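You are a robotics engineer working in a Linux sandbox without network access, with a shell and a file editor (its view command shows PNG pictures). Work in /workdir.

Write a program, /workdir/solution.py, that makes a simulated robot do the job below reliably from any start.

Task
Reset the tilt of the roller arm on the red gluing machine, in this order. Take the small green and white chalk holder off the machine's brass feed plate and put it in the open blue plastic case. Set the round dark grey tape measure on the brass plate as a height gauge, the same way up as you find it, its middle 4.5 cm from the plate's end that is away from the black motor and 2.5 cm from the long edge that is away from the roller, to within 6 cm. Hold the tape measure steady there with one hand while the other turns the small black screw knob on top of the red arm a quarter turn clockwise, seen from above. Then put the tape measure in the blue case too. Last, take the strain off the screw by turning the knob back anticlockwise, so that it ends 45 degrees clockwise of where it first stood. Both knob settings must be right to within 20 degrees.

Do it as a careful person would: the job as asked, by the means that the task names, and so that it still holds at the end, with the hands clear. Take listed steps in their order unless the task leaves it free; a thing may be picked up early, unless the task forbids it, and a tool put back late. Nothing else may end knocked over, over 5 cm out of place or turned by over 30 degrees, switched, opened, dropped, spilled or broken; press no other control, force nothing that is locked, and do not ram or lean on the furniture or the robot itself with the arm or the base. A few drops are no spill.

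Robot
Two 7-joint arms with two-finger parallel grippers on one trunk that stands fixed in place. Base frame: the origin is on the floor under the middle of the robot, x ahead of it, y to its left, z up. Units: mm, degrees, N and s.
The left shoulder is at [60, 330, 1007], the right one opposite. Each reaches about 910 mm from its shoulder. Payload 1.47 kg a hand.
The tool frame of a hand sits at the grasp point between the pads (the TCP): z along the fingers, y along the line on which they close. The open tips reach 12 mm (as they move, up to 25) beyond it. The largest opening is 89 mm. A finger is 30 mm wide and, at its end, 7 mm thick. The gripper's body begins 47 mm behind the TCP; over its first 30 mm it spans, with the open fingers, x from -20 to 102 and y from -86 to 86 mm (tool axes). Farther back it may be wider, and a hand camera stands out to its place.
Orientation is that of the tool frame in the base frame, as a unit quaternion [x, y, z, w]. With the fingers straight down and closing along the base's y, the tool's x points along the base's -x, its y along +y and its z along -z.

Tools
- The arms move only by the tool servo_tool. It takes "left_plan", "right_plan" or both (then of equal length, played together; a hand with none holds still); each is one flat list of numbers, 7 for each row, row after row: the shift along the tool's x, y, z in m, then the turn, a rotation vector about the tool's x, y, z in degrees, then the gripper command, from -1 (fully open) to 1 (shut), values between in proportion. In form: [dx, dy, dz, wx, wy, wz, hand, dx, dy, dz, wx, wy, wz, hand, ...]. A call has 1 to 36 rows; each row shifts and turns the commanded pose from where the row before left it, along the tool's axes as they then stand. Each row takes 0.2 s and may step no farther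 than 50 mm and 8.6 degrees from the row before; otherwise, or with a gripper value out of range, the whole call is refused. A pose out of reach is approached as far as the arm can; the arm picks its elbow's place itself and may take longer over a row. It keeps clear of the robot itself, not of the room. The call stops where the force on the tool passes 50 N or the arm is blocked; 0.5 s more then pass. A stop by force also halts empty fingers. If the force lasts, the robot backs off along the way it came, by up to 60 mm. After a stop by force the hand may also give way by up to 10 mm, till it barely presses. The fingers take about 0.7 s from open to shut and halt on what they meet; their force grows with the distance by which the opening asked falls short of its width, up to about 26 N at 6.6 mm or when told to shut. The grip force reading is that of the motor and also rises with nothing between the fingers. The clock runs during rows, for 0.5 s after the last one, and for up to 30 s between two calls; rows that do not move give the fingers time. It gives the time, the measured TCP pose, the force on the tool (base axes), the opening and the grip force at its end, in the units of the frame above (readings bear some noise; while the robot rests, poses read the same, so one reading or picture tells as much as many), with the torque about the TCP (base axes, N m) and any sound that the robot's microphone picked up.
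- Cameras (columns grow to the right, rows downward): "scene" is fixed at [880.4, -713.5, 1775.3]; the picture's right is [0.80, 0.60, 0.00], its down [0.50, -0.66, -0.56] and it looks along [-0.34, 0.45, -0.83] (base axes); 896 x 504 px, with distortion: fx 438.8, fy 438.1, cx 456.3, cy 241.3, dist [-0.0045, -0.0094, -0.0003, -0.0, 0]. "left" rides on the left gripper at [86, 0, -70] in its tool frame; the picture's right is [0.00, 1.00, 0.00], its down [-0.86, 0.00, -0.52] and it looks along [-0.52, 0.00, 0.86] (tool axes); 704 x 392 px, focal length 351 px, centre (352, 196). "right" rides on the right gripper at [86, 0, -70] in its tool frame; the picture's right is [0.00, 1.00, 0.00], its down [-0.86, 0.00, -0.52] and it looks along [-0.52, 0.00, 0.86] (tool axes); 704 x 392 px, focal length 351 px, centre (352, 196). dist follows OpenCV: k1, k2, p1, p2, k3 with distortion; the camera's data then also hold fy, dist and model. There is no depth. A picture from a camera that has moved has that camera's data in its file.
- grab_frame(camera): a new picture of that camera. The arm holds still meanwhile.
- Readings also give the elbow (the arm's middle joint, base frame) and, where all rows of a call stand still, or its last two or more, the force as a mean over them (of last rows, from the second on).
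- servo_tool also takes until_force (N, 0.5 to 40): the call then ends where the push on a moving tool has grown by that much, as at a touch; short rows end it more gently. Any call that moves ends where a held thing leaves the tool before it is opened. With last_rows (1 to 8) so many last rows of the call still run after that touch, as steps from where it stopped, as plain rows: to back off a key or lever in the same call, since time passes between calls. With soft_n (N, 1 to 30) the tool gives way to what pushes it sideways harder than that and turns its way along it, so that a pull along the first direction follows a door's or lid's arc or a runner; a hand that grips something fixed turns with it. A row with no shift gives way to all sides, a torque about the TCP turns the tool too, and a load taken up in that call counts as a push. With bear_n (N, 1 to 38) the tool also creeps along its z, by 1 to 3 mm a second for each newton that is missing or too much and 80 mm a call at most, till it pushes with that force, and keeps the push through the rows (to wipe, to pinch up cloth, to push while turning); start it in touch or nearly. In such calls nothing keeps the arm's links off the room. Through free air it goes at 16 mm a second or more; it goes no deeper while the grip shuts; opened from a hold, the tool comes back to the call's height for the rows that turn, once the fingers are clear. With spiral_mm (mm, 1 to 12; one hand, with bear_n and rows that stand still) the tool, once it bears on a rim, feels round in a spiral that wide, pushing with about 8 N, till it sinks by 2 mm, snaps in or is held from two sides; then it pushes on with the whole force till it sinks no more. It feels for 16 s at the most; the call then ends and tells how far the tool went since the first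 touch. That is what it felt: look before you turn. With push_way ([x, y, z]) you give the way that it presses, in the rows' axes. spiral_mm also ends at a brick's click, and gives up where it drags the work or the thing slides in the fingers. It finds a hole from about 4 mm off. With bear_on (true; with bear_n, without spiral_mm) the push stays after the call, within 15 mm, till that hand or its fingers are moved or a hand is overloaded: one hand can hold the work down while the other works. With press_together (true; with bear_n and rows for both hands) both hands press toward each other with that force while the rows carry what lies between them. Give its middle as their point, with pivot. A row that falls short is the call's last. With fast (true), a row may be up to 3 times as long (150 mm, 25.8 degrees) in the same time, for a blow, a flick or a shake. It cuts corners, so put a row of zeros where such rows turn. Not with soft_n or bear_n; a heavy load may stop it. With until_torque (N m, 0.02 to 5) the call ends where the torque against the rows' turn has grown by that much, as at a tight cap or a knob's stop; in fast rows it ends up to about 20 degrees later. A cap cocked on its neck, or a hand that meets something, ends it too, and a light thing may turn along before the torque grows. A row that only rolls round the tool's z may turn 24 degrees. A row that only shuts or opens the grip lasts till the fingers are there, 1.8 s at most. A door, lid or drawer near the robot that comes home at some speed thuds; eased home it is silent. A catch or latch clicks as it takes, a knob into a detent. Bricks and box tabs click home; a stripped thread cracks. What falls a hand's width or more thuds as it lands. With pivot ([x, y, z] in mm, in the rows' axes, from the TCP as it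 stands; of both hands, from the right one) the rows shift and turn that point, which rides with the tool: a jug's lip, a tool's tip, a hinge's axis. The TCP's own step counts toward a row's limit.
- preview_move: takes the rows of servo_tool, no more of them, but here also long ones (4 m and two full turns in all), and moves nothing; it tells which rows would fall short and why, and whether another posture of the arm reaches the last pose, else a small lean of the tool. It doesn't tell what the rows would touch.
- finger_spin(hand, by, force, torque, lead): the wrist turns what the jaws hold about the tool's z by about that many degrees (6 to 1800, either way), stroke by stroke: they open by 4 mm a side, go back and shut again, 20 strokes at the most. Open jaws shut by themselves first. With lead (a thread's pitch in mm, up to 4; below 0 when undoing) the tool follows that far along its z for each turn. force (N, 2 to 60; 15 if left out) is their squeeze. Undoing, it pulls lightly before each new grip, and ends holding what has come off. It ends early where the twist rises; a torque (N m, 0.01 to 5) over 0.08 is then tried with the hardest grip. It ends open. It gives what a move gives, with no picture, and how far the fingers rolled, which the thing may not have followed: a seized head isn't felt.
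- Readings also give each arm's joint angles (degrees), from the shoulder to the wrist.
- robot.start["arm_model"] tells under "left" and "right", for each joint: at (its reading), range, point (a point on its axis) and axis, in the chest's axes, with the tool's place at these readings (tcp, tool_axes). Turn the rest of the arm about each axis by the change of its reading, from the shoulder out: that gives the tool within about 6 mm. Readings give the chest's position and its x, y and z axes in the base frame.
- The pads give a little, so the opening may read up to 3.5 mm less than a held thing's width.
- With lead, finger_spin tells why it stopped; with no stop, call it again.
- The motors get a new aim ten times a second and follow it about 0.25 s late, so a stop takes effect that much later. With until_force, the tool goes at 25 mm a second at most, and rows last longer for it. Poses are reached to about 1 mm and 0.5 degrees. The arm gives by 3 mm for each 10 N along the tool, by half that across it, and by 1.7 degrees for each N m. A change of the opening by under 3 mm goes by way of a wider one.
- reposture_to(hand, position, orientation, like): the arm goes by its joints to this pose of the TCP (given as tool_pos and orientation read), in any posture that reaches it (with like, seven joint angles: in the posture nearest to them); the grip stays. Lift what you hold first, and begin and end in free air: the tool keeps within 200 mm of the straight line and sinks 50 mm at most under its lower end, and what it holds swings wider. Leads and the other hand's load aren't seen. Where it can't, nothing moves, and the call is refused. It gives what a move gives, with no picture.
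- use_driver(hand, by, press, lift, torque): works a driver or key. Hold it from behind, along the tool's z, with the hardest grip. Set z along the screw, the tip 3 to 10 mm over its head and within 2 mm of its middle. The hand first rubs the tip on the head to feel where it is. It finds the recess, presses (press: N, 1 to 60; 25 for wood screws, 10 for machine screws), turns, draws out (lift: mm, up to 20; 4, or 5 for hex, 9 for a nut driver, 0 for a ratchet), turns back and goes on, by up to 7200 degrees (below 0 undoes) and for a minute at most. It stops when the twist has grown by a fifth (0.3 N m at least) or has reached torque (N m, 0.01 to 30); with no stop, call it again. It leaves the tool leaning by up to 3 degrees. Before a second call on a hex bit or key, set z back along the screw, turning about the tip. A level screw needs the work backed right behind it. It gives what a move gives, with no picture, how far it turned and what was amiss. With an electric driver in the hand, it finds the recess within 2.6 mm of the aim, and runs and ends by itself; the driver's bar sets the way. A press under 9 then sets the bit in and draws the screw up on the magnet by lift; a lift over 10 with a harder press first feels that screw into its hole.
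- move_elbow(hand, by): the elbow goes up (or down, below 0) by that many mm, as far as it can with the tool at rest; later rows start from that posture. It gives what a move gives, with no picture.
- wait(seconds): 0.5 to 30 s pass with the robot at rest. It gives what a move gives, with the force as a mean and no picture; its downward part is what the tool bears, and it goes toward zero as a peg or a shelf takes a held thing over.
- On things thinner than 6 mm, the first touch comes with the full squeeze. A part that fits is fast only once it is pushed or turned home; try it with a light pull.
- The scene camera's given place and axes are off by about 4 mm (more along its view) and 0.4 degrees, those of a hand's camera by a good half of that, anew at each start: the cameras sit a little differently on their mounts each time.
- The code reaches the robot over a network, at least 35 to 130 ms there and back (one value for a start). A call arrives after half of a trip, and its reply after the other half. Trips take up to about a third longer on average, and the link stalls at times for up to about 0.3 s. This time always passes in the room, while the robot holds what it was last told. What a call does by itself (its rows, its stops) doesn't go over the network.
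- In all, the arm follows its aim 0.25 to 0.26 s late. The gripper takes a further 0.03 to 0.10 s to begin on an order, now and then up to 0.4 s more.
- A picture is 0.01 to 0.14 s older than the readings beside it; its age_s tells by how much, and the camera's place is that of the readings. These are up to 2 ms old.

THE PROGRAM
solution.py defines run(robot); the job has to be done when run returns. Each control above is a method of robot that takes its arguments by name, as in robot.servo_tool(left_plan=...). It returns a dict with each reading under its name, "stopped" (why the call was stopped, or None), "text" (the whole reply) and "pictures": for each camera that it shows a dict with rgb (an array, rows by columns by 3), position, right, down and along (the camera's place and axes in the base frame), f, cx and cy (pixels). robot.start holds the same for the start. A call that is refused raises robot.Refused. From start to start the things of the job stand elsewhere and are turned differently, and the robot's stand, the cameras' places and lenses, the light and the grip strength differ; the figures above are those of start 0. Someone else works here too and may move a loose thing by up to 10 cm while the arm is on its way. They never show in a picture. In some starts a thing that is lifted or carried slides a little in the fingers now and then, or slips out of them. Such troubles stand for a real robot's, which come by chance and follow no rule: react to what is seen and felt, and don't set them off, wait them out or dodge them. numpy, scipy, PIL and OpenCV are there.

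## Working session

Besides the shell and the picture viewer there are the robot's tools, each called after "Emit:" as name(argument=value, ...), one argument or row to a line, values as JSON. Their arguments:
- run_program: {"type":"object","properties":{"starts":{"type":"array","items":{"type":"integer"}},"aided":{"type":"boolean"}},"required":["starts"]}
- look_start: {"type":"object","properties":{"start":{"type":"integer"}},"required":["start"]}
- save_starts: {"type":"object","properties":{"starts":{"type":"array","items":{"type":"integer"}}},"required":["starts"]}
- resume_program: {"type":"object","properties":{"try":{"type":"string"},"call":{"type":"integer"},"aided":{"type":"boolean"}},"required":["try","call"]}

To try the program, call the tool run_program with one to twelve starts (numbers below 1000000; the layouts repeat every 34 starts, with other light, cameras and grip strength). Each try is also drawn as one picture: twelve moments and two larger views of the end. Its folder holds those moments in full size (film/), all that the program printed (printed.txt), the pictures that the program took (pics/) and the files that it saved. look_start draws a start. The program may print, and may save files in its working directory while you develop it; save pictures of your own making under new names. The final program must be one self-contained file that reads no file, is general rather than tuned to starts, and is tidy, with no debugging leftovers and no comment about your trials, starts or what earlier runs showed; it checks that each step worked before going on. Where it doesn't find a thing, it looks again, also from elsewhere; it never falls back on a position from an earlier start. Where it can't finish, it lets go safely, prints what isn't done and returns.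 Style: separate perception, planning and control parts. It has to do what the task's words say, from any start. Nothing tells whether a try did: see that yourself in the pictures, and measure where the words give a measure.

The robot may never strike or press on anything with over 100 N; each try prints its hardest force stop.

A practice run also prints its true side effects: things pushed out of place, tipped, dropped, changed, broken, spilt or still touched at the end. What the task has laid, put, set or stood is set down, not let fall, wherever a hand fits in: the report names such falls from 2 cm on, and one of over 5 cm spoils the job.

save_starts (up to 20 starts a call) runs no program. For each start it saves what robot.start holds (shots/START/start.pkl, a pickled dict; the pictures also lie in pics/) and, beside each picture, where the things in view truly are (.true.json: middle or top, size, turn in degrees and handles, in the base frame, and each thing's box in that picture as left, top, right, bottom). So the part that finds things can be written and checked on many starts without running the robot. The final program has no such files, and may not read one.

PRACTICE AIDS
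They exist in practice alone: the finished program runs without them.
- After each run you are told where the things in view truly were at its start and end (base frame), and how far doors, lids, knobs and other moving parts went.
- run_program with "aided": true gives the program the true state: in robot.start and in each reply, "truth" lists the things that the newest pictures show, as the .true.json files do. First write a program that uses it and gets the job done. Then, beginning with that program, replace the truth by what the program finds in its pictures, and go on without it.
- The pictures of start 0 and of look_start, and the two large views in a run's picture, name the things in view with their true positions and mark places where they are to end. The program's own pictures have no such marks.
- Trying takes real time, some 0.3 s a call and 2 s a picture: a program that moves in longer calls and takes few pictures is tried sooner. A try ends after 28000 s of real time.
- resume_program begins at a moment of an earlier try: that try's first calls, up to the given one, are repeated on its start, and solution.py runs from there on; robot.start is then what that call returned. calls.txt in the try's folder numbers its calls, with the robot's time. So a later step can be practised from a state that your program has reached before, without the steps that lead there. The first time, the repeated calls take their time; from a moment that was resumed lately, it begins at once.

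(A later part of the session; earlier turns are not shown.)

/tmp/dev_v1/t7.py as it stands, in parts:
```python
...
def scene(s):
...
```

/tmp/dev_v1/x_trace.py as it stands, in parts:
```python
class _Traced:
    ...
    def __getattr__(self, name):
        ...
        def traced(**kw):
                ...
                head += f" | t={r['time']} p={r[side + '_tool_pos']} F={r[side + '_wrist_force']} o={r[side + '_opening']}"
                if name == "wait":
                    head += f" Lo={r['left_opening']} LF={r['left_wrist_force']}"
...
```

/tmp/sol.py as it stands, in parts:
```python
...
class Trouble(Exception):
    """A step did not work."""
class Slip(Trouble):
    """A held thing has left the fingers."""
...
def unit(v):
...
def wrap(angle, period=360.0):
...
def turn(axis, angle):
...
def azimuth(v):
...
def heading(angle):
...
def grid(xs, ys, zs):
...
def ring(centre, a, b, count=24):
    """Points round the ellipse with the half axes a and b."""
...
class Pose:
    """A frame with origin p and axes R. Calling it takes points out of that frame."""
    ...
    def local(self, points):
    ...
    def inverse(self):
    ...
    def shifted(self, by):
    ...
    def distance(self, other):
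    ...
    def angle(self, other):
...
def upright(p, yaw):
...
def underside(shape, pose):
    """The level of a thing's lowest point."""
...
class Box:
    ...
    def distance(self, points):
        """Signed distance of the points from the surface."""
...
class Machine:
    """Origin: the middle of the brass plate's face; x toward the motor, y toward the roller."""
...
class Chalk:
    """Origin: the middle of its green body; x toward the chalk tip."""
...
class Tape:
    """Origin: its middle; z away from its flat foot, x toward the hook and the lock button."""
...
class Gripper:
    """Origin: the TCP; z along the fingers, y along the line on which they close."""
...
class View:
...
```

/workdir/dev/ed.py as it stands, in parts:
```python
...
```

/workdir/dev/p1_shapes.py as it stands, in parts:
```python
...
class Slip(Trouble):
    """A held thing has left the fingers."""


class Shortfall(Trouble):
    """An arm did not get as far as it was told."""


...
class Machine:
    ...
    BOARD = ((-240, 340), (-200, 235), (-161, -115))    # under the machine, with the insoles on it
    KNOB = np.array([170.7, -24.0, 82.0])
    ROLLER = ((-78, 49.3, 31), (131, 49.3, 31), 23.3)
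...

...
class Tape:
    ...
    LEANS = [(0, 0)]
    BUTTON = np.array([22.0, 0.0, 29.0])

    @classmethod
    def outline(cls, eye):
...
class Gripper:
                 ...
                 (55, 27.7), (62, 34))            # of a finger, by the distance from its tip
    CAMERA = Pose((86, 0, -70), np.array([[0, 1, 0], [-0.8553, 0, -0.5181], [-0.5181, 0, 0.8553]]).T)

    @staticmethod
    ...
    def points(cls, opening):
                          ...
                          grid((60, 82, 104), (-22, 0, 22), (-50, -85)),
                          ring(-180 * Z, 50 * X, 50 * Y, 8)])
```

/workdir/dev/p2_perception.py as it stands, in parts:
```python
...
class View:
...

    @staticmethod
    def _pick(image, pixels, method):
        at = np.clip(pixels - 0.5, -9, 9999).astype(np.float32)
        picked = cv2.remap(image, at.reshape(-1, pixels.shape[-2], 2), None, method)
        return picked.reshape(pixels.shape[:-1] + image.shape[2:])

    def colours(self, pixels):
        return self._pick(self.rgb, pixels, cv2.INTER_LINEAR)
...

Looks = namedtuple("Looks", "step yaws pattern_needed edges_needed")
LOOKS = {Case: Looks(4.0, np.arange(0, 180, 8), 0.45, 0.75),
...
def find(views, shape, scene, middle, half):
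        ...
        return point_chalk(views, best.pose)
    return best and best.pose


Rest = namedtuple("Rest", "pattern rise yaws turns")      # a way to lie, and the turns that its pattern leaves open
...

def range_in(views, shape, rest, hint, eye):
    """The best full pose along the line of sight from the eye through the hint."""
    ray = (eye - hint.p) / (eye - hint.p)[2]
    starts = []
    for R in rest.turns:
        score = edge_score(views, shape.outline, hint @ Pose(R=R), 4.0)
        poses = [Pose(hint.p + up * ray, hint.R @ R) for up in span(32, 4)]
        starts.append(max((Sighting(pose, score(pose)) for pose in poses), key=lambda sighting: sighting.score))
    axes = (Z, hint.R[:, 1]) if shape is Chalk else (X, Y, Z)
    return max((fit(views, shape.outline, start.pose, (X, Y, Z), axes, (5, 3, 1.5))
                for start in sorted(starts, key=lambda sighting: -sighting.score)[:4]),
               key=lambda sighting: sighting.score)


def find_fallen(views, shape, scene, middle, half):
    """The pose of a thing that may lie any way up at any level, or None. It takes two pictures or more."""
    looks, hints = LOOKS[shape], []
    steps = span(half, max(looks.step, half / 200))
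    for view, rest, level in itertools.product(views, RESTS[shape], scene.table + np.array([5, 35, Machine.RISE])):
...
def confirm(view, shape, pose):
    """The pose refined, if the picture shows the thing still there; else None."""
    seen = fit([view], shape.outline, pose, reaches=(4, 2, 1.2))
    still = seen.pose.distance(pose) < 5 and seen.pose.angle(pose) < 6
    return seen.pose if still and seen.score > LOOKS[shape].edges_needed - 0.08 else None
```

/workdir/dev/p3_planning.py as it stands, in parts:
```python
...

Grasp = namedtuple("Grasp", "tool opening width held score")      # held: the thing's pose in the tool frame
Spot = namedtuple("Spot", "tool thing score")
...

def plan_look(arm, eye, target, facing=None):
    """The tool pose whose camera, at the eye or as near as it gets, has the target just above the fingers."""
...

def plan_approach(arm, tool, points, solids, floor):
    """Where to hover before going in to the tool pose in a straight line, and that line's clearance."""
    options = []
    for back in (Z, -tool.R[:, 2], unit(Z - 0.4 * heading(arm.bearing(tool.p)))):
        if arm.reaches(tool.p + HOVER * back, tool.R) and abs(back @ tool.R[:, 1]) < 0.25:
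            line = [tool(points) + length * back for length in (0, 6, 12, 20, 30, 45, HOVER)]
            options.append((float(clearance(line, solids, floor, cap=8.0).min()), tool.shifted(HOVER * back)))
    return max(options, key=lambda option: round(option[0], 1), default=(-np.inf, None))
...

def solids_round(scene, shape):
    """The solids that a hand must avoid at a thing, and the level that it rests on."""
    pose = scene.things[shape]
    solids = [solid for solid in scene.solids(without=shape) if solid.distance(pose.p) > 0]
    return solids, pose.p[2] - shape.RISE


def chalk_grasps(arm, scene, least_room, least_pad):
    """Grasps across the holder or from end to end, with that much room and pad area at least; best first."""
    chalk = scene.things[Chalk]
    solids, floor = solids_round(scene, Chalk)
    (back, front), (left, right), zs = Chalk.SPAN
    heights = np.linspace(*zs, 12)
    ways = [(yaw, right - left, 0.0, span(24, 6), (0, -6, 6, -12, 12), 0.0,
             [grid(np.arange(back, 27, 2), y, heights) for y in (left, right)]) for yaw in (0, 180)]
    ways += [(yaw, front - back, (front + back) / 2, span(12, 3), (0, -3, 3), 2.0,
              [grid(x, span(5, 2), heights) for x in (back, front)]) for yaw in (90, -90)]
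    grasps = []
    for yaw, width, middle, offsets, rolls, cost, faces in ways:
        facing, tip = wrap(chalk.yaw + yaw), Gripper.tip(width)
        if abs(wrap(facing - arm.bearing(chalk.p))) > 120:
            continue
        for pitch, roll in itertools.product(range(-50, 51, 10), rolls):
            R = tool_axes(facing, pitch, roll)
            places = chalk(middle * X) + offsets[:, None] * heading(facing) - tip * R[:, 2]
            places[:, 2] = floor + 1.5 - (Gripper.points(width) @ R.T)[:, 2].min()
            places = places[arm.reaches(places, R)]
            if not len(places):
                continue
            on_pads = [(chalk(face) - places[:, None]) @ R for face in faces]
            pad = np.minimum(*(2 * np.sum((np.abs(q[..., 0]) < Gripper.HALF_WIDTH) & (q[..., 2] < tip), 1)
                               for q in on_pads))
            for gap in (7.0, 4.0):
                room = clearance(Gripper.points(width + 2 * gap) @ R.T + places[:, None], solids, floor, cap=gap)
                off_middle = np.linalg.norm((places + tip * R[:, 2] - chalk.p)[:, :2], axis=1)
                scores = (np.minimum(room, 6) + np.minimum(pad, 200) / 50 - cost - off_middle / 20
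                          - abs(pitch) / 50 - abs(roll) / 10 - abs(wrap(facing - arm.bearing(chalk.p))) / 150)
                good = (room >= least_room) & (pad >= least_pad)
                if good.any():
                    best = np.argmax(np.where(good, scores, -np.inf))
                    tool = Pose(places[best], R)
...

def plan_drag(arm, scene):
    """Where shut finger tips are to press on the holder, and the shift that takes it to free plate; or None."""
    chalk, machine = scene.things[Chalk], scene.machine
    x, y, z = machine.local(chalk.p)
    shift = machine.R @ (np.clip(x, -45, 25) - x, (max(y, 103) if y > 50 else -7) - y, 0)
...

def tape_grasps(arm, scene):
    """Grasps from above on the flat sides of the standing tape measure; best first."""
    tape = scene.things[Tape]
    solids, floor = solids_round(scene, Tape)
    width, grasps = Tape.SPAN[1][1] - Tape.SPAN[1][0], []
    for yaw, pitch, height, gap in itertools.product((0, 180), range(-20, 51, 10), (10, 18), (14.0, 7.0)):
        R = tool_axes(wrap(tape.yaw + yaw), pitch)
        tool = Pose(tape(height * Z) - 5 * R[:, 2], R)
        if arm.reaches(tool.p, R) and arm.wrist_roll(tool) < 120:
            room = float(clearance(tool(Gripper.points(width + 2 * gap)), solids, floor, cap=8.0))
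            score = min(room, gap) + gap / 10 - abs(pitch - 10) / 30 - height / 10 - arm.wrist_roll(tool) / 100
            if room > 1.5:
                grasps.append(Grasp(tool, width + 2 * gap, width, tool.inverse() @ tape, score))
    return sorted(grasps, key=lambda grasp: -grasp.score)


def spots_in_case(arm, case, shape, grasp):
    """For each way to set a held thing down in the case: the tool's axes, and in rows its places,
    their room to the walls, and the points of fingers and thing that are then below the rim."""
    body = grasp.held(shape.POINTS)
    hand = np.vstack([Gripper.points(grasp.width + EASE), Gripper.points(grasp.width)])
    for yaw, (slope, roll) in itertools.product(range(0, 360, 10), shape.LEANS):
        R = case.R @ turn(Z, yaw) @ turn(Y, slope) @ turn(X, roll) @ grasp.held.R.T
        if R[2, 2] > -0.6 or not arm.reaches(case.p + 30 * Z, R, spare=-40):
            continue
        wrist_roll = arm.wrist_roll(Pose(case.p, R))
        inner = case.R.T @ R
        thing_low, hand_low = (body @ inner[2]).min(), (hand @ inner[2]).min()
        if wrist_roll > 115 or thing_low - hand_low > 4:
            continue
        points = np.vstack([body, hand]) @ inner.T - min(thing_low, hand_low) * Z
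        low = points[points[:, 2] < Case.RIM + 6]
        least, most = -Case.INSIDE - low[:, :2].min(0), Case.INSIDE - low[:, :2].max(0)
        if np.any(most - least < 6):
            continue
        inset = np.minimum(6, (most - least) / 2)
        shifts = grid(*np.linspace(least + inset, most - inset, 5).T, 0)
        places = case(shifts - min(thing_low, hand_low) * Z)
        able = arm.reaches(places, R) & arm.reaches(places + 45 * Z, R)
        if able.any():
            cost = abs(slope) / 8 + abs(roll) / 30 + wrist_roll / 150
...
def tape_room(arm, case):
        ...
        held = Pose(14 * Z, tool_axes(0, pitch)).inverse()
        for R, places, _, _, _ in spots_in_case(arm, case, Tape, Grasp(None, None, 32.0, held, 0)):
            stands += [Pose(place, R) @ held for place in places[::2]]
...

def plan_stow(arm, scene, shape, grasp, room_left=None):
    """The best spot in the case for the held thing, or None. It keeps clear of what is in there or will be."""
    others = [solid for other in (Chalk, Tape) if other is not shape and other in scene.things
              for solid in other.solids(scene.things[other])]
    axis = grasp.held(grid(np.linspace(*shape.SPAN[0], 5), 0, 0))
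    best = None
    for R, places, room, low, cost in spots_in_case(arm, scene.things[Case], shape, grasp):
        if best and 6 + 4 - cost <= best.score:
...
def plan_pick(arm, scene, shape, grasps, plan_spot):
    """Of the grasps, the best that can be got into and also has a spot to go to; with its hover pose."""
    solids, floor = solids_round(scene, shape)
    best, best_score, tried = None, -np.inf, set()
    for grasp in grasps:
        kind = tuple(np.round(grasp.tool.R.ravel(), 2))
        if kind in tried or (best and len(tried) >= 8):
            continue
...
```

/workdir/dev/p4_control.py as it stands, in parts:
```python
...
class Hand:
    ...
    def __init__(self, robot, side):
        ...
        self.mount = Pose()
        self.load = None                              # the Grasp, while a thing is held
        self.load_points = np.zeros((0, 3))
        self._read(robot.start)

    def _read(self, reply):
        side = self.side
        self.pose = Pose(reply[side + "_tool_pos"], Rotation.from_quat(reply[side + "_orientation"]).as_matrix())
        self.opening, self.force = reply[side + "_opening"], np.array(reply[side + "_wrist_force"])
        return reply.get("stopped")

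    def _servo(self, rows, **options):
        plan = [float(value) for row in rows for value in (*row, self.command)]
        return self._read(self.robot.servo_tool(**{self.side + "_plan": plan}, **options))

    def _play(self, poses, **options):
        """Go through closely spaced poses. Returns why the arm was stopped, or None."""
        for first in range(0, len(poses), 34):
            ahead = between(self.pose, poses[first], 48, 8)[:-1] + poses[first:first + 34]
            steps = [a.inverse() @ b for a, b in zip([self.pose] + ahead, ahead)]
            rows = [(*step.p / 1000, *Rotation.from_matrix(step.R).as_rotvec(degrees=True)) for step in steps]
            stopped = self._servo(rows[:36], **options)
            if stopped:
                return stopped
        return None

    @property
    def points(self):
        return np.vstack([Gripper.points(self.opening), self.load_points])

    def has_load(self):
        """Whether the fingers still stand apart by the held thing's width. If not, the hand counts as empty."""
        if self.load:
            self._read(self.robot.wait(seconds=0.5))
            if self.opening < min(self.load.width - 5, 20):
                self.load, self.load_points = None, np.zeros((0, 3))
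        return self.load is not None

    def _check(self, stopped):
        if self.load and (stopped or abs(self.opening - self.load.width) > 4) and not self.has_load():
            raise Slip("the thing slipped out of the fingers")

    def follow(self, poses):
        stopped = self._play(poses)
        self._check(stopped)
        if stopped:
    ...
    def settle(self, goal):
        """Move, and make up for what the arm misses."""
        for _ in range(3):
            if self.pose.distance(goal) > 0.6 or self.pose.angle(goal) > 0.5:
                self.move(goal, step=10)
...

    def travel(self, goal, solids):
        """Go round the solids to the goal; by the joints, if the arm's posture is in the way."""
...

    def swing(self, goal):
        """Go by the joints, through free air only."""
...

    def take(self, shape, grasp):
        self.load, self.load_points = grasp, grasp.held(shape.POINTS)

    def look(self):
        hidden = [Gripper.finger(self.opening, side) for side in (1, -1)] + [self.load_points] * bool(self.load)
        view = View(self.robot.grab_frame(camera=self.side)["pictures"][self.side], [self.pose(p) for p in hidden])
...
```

View /workdir/dev/m0.png

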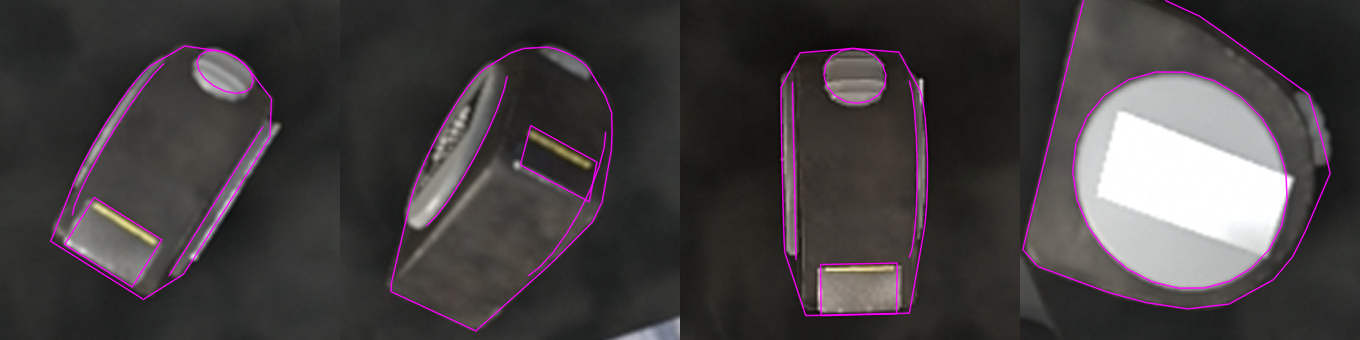

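```bash
cd /workdir/dev; python3 - <<'EOF'
from ed import *
# ---------- shapes
sub(P1,'''    KNOB = np.array([170.7''','''    FREE_TABLE = grid(range(-470, -320, 35), range(-100, 301, 50), -RISE)    # in front of the board
    KNOB = np.array([170.7''')
sub(P1,'''                          ring(-180 * Z, 50 * X, 50 * Y, 8)])''','''                          ring(-180 * Z, 50 * X, 50 * Y, 8), ring(-250 * Z, 70 * X, 70 * Y, 8)])''')
sub(P1,'''    """A held thing has left the fingers."""
''','''    """A held thing has left the fingers."""

    def __init__(self, shape):
        super().__init__(f"{shape.NAME} slipped out of the fingers")
        self.shape = shape
''')
sub(P1,'''    CAMERA = Pose((86, 0, -70), np.array([[0, 1, 0], [-0.8553, 0, -0.5181], [-0.5181, 0, 0.8553]]).T)
''','''    CAMERA = Pose((86, 0, -70), turn(Y, -31.2) @ turn(Z, 90))
''')
sub(P1,'''    BUTTON = np.array([22.0, 0.0, 29.0])
''','''    BUTTON = np.array([22.0, 0.0, 29.0])
    BLADE = np.array([36.0, 0.0, -19.5])          # where its yellow end shows
''')
sub(P1,'''    @staticmethod
    def tip_outline''','''    @staticmethod
    def unrolled(pose):
        """The pose without its roll about the long axis, which the fingers need not mind."""
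        return upright(pose.p, pose.yaw) @ Pose(R=turn(Y, -np.degrees(np.arcsin(pose.R[2, 0]))))

    @staticmethod
    def tip_outline''')
# ---------- perception
sub(P2,'''Looks = namedtuple(''','''def blade_score(views, tape):
    """From 1, where the blade's yellow end shows just as the pose has it, to -1; 0 if it would face away."""
    lines = tape(Tape.BLADE + grid(0, span(6, 2), span(10, 1)).reshape(7, -1, 3))
    scores = []
    for view in views:
        if unit(tape.local(view.pose.p) - Tape.BLADE)[0] > 0.4:
            yellow = brassiness(*np.moveaxis(view.colours(view.project(lines)), -1, 0)).mean(0)
            scores.append(min(1, 5 * np.max(yellow[5:-5] - np.maximum(yellow[:-10], yellow[10:])) - 1))
    return max(-1, *scores) if scores else 0


def has_rolled(views, tape):
    """Whether the blade shows on top of a tape measure that otherwise looks upright."""
    return any(blade_score(views, tape @ Pose(R=turn(Z, yaw) @ turn(Y, -roll))) > 0.3
               for yaw in (0, 180) for roll in range(75, 170, 12))


Looks = namedtuple(''')
sub(P2,'''    return best and best.pose

''','''    return None if not best or shape is Tape and has_rolled(views, best.pose) else best.pose

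''')
cut(P2,'def range_in','def find_fallen','''def range_in(views, shape, rest, hint, eye):
    """The best full pose along the line of sight from the eye through the hint."""
    def merit(sighting):
        return sighting.score + (0.08 * blade_score(views, sighting.pose) if shape is Tape else 0)

    ray = (eye - hint.p) / (eye - hint.p)[2]
    starts = []
    for R in rest.turns:
        score = edge_score(views, shape.outline, hint @ Pose(R=R), 4.0)
        poses = [Pose(hint.p + up * ray, hint.R @ R) for up in span(32, 4)]
        starts.append(max((Sighting(pose, score(pose)) for pose in poses), key=lambda sighting: sighting.score))
    axes = (Z, hint.R[:, 1]) if shape is Chalk else (X, Y, Z)
    best = max((fit(views, shape.outline, start.pose, (X, Y, Z), axes, (5, 3, 1.5))
                for start in sorted(starts, key=merit)[-4:]), key=merit)
    return Sighting(best.pose, merit(best))


''')
sub(P2,'''    seen = fit([view], shape.outline, pose, reaches=(4, 2, 1.2))
''','''    seen = fit([view], shape.outline, pose, reaches=(4, 2, 1.2))
''')
# ---------- planning
sub(P3,'''Grasp = namedtuple("Grasp", "tool opening width held score")      # held: the thing's pose in the tool frame''',
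'''Grasp = namedtuple("Grasp", "shape tool opening width held score")    # held: the thing's pose in the tool frame''')
cut(P3,'def plan_look','def plan_approach','''def plan_look(arm, eye, target, facing=None, aside=0.0):
    """The tool pose whose camera, at the eye or as near as it gets, has the target just above the fingers,
    or by some degrees to their side."""
    up = heading(arm.bearing(target) if facing is None else facing)
    for _ in range(60):
        along = unit(target - eye)
        down = -unit(up - along * (up @ along))
        camera = Pose(eye, np.column_stack([np.cross(down, along), down, along]) @ turn(Y, aside) @ turn(X, -8))
        tool = camera @ Gripper.CAMERA.inverse()
        if arm.reaches(tool.p, tool.R, spare=14):
            break
        eye = eye + 5 * unit(arm.within_reach(tool, spare=15).p - tool.p + 1e-9)
    return tool


def plan_route(arm, corners, points, solids, step, low):
    """Poses by way of the corners, raised as far as needed to keep the points, given in the tool frame, clear.
    A low route also sinks as far as it can."""
    start, goal = corners[0], corners[-1]
    line = [start] + [pose for a, b in zip(corners, corners[1:]) for pose in between(a, b, step, 7)]
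    ends = clearance([start(points), goal(points)], solids)
    slopes = step * np.abs(np.subtract.outer(*[np.arange(len(line))] * 2))
    levels = np.array([pose.p[2] for pose in line])
    if low:
        levels[1:-1] = min(start.p[2], goal.p[2]) - 150
    for _ in range(80):
        levels = np.max(levels - slopes, axis=1)
        route = [pose if pose in (start, goal) and level == pose.p[2]
                 else arm.within_reach(Pose((*pose.p[:2], level), pose.R), spare=2) for pose, level in zip(line, levels)]
        from_ends = np.array([[pose.distance(start), pose.distance(goal)] for pose in route])
        lack = np.minimum(30, (ends - 2 + 0.2 * from_ends).min(1)) - clearance([pose(points) for pose in route], solids)
        if np.all(lack <= 0):
            return [pose for a, b in zip([start] + route, route + [goal]) if a.distance(b) + a.angle(b) > 0.1
                    for pose in between(a, b, 1.5 * step, 8)] or [goal]
        levels += np.where(lack > 0, np.maximum(lack, 6), 0)
    raise Trouble("there is no clear way for the hand")


def plan_exit(machine, a, b):
    """The corners that keep a carry between the machine and the table off the rollers."""
    over = [pose for pose in (a, b) if machine.local(pose.p)[0] > -130]
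    if len(over) != 1:
        return []
    return [Pose(machine((-170, *machine.local(over[0].p)[1:])), over[0].R)]


''')
sub(P3,'''def plan_approach(arm, tool, points, solids, floor):
    """Where to hover before going in to the tool pose in a straight line, and that line's clearance."""
    options = []
    for back in (Z, -tool.R[:, 2], unit(Z - 0.4 * heading(arm.bearing(tool.p)))):
        if arm.reaches(tool.p + HOVER * back, tool.R) and abs(back @ tool.R[:, 1]) < 0.25:
''','''def plan_approach(arm, tool, points, solids, floor):
    """Where to hover before going in to the tool pose in a straight line, and that line's clearance."""
    options, across = [], tool.R[:, 1]
    for back in (Z, -tool.R[:, 2], unit(Z - 0.4 * heading(arm.bearing(tool.p))), unit(Z - 0.6 * tool.R[:, 0])):
        back = unit(back - across * (back @ across))
        if arm.reaches(tool.p + HOVER * back, tool.R):
''')
cut(P3,'def solids_round','def plan_drag','''def solids_round(scene, shape):
    """The solids that a hand must avoid at a thing, and the level that it rests on."""
    pose = scene.things[shape]
    floor = pose.p[2] - shape.RISE if shape is Chalk else underside(shape, pose)
    under = np.array([*pose.p[:2], floor + 5])
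    return [solid for solid in scene.solids(without=shape) if solid.distance(under) > 0], floor


def chalk_grasps(arm, scene, least_room, least_pad):
    """Grasps across the holder or from end to end, with that much room and pad area at least; best first."""
    chalk = Chalk.unrolled(scene.things[Chalk])
    solids, floor = solids_round(scene, Chalk)
    (back, front), (left, right), zs = Chalk.SPAN
    heights = np.linspace(*zs, 12)
    ways = [(yaw, right - left, grid(span(24 if chalk.tilt < 5 else 6, 6), 0, 0), (0, -6, 6, -12, 12), 0.0,
             [grid(np.arange(back, 27, 2), y, heights) for y in (left, right)]) for yaw in (0, 180)]
    ways += [(yaw, front - back, grid((front + back) / 2, span(12, 3), 0), (0, -3, 3), 3.0,
              [grid(x, span(5, 2), heights) for x in (back, front)]) for yaw in (90, -90) if chalk.tilt < 5]
    grasps = []
    for yaw, width, aims, rolls, cost, faces in ways:
        facing, tip = wrap(chalk.yaw + yaw), Gripper.tip(width)
        if abs(wrap(facing - arm.bearing(chalk.p))) > 120:
            continue
        for pitch, roll in itertools.product(range(-50, 51, 10), rolls):
            R = tool_axes(facing, pitch, roll)
            places = chalk(aims) - tip * R[:, 2]
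            places[:, 2] = floor + 1.5 - (Gripper.points(width) @ R.T)[:, 2].min()
            places = places[arm.reaches(places, R)]
            if not len(places):
                continue
            on_pads = [(chalk(face) - places[:, None]) @ R for face in faces]
            pad = np.minimum(*(2 * np.sum((np.abs(q[..., 0]) < Gripper.HALF_WIDTH) & (q[..., 2] < tip), 1)
                               for q in on_pads))
            for gap in (7.0, 4.0):
                room = clearance(Gripper.points(width + 2 * gap) @ R.T + places[:, None], solids, floor, cap=gap)
                off_middle = np.linalg.norm((places + tip * R[:, 2] - chalk.p)[:, :2], axis=1)
                scores = (np.minimum(room, 6) + np.minimum(pad, 200) / 50 - cost - off_middle / 20
                          - abs(pitch) / 50 - abs(roll) / 10 - abs(wrap(facing - arm.bearing(chalk.p))) / 150)
                good = (room >= least_room) & (pad >= least_pad)
                if good.any():
                    best = np.argmax(np.where(good, scores, -np.inf))
                    tool = Pose(places[best], R)
                    grasps.append(Grasp(Chalk, tool, width + 2 * gap, width, tool.inverse() @ chalk, scores[best]))
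    return sorted(grasps, key=lambda grasp: -grasp.score)


''')
sub(P3,'''    chalk, machine = scene.things[Chalk], scene.machine
''','''    chalk, machine = Chalk.unrolled(scene.things[Chalk]), scene.machine
''')
cut(P3,'def tape_grasps','def spots_in_case','''def tape_grasps(arm, scene):
    """Grasps on the tape measure's flat sides or, if it lies on one, from hook to back; best first."""
    tape = scene.things[Tape]
    solids, floor = solids_round(scene, Tape)
    lying = abs(tape.R[2, 1]) > 0.7
    width, across = (np.ptp(Tape.SPAN[0]), tape.R[:, 0]) if lying else (np.ptp(Tape.SPAN[1]), tape.R[:, 1])
    aims = [-5 * tape.R[:, 2]] if lying else [10 * Z, 18 * Z]
    grasps = []
    for side, pitch, aim, gap in itertools.product((1, -1), range(-30, 61, 10), aims, (8.5,) if lying else (14, 7)):
        facing = wrap(azimuth(side * across) + 90)
        R = turn(heading(facing), -np.degrees(np.arcsin(side * across[2]))) @ tool_axes(facing, pitch)
        tool = Pose(tape.p + aim - 5 * R[:, 2], R)
        tool = tool.shifted(max(0, floor + 4 - tool(Gripper.points(width))[:, 2].min()) * Z)
        if arm.reaches(tool.p, R) and arm.wrist_roll(tool) < 120:
            room = float(clearance(tool(Gripper.points(width + 2 * gap)), solids, floor, cap=8.0))
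            score = min(room, gap) + gap / 10 - abs(pitch - 10) / 30 - aim[2] / 10 - arm.wrist_roll(tool) / 100
            if room > 1.5:
                grasps.append(Grasp(Tape, tool, width + 2 * gap, width, tool.inverse() @ tape, score))
    return sorted(grasps, key=lambda grasp: -grasp.score)


def plan_rest(arm, scene, grasp):
    """A spot on the free table for the held thing, as nearly upright as the hand can turn it; or None."""
    def pitch_for(up):
        return np.degrees(np.arctan2(up[0], -up[2]))

    wanted = pitch_for(grasp.held.R[:, 2])
    pitch = np.clip(wanted, -30, 60)
    lying = grasp.shape is Tape and abs(grasp.held.R[1, 0]) > 0.7
    if lying and abs(wanted - pitch) > 15:
        pitch = pitch_for(grasp.held.R[:, 1] * np.sign(grasp.tool.R[2] @ grasp.held.R[:, 1]))
    hand = np.vstack([Gripper.points(grasp.width), Gripper.points(grasp.width + EASE)])
    solids, spots = scene.solids(without=grasp.shape), []
    for place in scene.machine(Machine.FREE_TABLE):
        tool = Pose(place, tool_axes(arm.bearing(place), pitch))
        tool = tool.shifted((scene.table - underside(grasp.shape, tool @ grasp.held)) * Z)
        if all(arm.reaches(tool.p + up * Z, tool.R, spare=20) for up in (0, 90)):
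            thing = tool @ grasp.held
            room = float(clearance(np.vstack([tool(hand), thing(grasp.shape.POINTS)]), solids[1:], cap=90.0))
            if room > 15 and tool(hand)[:, 2].min() > scene.table + 1:
                spots.append(Spot(tool, thing, room / 20 - tool.distance(grasp.tool) / 300 - thing.tilt / 4))
    return max(spots, key=lambda spot: spot.score, default=None)


''')
sub(P3,'def spots_in_case(arm, case, shape, grasp):','def spots_in_case(arm, case, grasp):')
sub(P3,'body = grasp.held(shape.POINTS)','body = grasp.held(grasp.shape.POINTS)')
sub(P3,'range(0, 360, 10), shape.LEANS)','range(0, 360, 10), grasp.shape.LEANS)')
sub(P3,'spots_in_case(arm, case, Tape, Grasp(None, None, 32.0, held, 0))','spots_in_case(arm, case, Grasp(Tape, None, None, 32.0, held, 0))')
sub(P3,'def plan_stow(arm, scene, shape, grasp, room_left=None):','def plan_stow(arm, scene, grasp, room_left=None):')
sub(P3,'if other is not shape and other in scene.things','if other is not grasp.shape and other in scene.things')
sub(P3,'np.linspace(*shape.SPAN[0], 5), 0, 0))','np.linspace(*grasp.shape.SPAN[0], 5), 0, 0))')
sub(P3,'scene.things[Case], shape, grasp):','scene.things[Case], grasp):')
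sub(P3,'''    solids, floor = solids_round(scene, shape)
    best, best_score, tried''','''    solids, floor = solids_round(scene, shape)
    solids += shape.solids(scene.things[shape])
    best, best_score, tried''')
sub(P3,'''        if kind in tried or (best and len(tried) >= 8):''','''        if kind in tried or (best and shape is Chalk and len(tried) >= 8):''')
# ---------- control
cut(P4,'    def _read','    def follow','''    def _read(self, reply):
        side = self.side
        self.pose = Pose(reply[side + "_tool_pos"], Rotation.from_quat(reply[side + "_orientation"]).as_matrix())
        self.opening, self.joints = reply[side + "_opening"], reply[side + "_joint angles"]
        return reply.get("stopped")

    def _servo(self, rows, **options):
        plan = [float(value) for row in rows for value in (*row, self.command)]
        return self._read(self.robot.servo_tool(**{self.side + "_plan": plan}, **options))

    def _play(self, poses, **options):
        """Go through closely spaced poses. Returns why the arm was stopped, or None."""
        while poses:
            poses = between(self.pose, poses[0], 48, 8) + poses[1:]
            steps = [a.inverse() @ b for a, b in zip([self.pose] + poses, poses[:36])]
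            stopped = self._servo([(*step.p / 1000, *Rotation.from_matrix(step.R).as_rotvec(degrees=True))
                                   for step in steps], **options)
            if stopped:
                return stopped
            poses = poses[36:]
        return None

    @property
    def points(self):
        return np.vstack([Gripper.points(self.opening)] + self._load_points())

    def _load_points(self):
        return [self.load.held(self.load.shape.POINTS)] if self.load else []

    def has_load(self):
        """Whether the fingers still stand apart by about the held thing's width."""
        self._read(self.robot.wait(seconds=0.5))
        return self.opening > min(self.load.width - 5, 20)

    def _check(self, stopped):
        if self.load and (stopped or self.opening < self.load.width - 4) and not self.has_load():
            shape, self.load = self.load.shape, None
            for rise in (20, 40):
                self._play([self.arm.within_reach(self.pose.shifted(rise * Z))])
            raise Slip(shape)

''')
sub(P4,'''        self.load_points = np.zeros((0, 3))
''','')
cut(P4,'    def travel','    def swing','''    def travel(self, goal, solids, via=()):
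        """Go over the solids to the goal, low and slowly with a load."""
        self.follow(plan_route(self.arm, [self.pose, *via, goal], self.points, solids,
                               step=20 if self.load else 32, low=bool(self.load)))

    @property
    def is_wound_up(self):
        """Whether joints that share an axis have turned far against each other, toward their ends."""
        return abs(self.joints[0] - self.arm.bearing(self.pose.p)) > 75 or max(np.abs(self.joints[2:7:2])) > 150

''')
sub(P4,'''        self.load, self.load_points = None, np.zeros((0, 3))
        command''','''        self.load = None
        command''')
cut(P4,'    def take','    def look','')
sub(P4,'[self.load_points] * bool(self.load)','self._load_points()')
sub(P4,'''        for _ in range(3):
            if self.pose.distance(goal) > 0.6 or self.pose.angle(goal) > 0.5:''','''        for _ in range(3):
            if self.pose.distance(goal) > 1.0 or self.pose.angle(goal) > 0.6:''')
sub('/workdir/dev/x_trace.py','''                if name == "wait":''','''                if "travel" in head or "swing" in head:
                    head += f" J={[round(j) for j in r[side + '_joint angles']]}"
                if name == "wait":''')
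EOF
python3 -c "
from data import *
print(Gripper.CAMERA.R.T*100)"; cat t7.py
```

```text
[[  0.  100.    0. ]
 [-85.5   0.  -51.8]
 [-51.8   0.   85.5]]
from data import *
from cam import truth
st=pickle.load(open('/workdir/shots/0/start.pkl','rb')); R=Arm(st,'right'); L=Arm(st,'left')
def scene(s):
    T=truth(s); sc=Scene(tp(T['brass feed plate'],90))
    sc.things={Case:tp(T['blue case']),Chalk:tp(T['chalk holder'])@Pose((-4.5,0,-.5)),Tape:tp(T['tape measure']).shifted(.5*Z)}
    return sc
def ori(t):
    l,f=lean_and_facing(t.R); return f'f{f:.0f} lean{np.linalg.norm(l):.0f}'
if __name__=='__main__':
  for s in (map(int,sys.argv[1:]) if sys.argv[1:] else range(34)):
    t0=time.time(); sc=scene(s); room=tape_room(R,sc.things[Case]); G=chalk_grasps(R,sc,4.5,75); dr=''
    if not G:
        d=plan_drag(R,sc)
        if d:
            dr=f'DRAG {ori(d[0])} {sc.machine.R.T@d[1]} c{clearance([d[0](Gripper.points(0))],sc.solids(Chalk))[0]:.1f} z{d[0](Gripper.points(0))[:,2].min()-sc.things[Chalk].p[2]:.1f} '; sc.things[Chalk]=sc.things[Chalk].shifted(d[1]); G=chalk_grasps(R,sc,4.5,75)
        if not G: dr+='TIGHT '; G=chalk_grasps(R,sc,1.5,45)
    t1=time.time()
    p=plan_pick(R,sc,Chalk,G,lambda g:plan_stow(R,sc,Chalk,g,room)); t2=time.time()
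    out=f'{s} {dr}n{len(G)} '
    if p:
        g,h=p; sp=plan_stow(R,sc,Chalk,g,room); so,fl=solids_round(sc,Chalk)
        pts=np.vstack([Gripper.points(g.width),g.held(Chalk.POINTS)]); a,b=plan_lift(R,g.tool,pts,so,fl)
        out+=f'chalk w{g.width:.0f} o{g.opening:.0f} {ori(g.tool)} s{g.score:.1f} lift{a.p-g.tool.p} -> {ori(sp.tool)} s{sp.score:.1f}'; sc.things[Chalk]=upright([*sp.thing.p[:2],729.5],sp.thing.yaw)
    else: out+='NO CHALK PLAN'; del sc.things[Chalk]
    if '-c' in os.environ.get('O',''): print(out); continue
    stands=[gauge_stand(sc.machine,L,x) for x in (-45,-55,-65)]
    p=plan_pick(R,sc,Tape,tape_grasps(R,sc),lambda g:plan_stand(R,sc,g,stands))
    if p: g,h=p; sp=plan_stand(R,sc,g,stands); out+=f' | tape o{g.opening:.0f} {ori(g.tool)} s{g.score:.1f} -> {sc.machine.local(sp.thing.p)[0]:.0f} s{sp.score:.1f}'
    else: out+=' NO TAPE PLAN'
    gs=plan_gauge(sc.machine,L); sc.things[Tape]=gs; out+=f' | x{sc.machine.local(gs.p)[0]:.0f} ov{plan_pinch(L,gs)[1]:.1f}'
    p=plan_pick(R,sc,Tape,tape_grasps(R,sc),lambda g:plan_stow(R,sc,Tape,g))
    if p: g,h=p; sp=plan_stow(R,sc,Tape,g); out+=f' | o{g.opening:.0f} {ori(g.tool)} s{g.score:.1f} -> {ori(sp.tool)} s{sp.score:.1f}'
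    else: out+=' NO STOW PLAN'
    print(out,f't{t1-t0:.1f} {t2-t1:.1f} {time.time()-t2:.1f}',flush=True)
```

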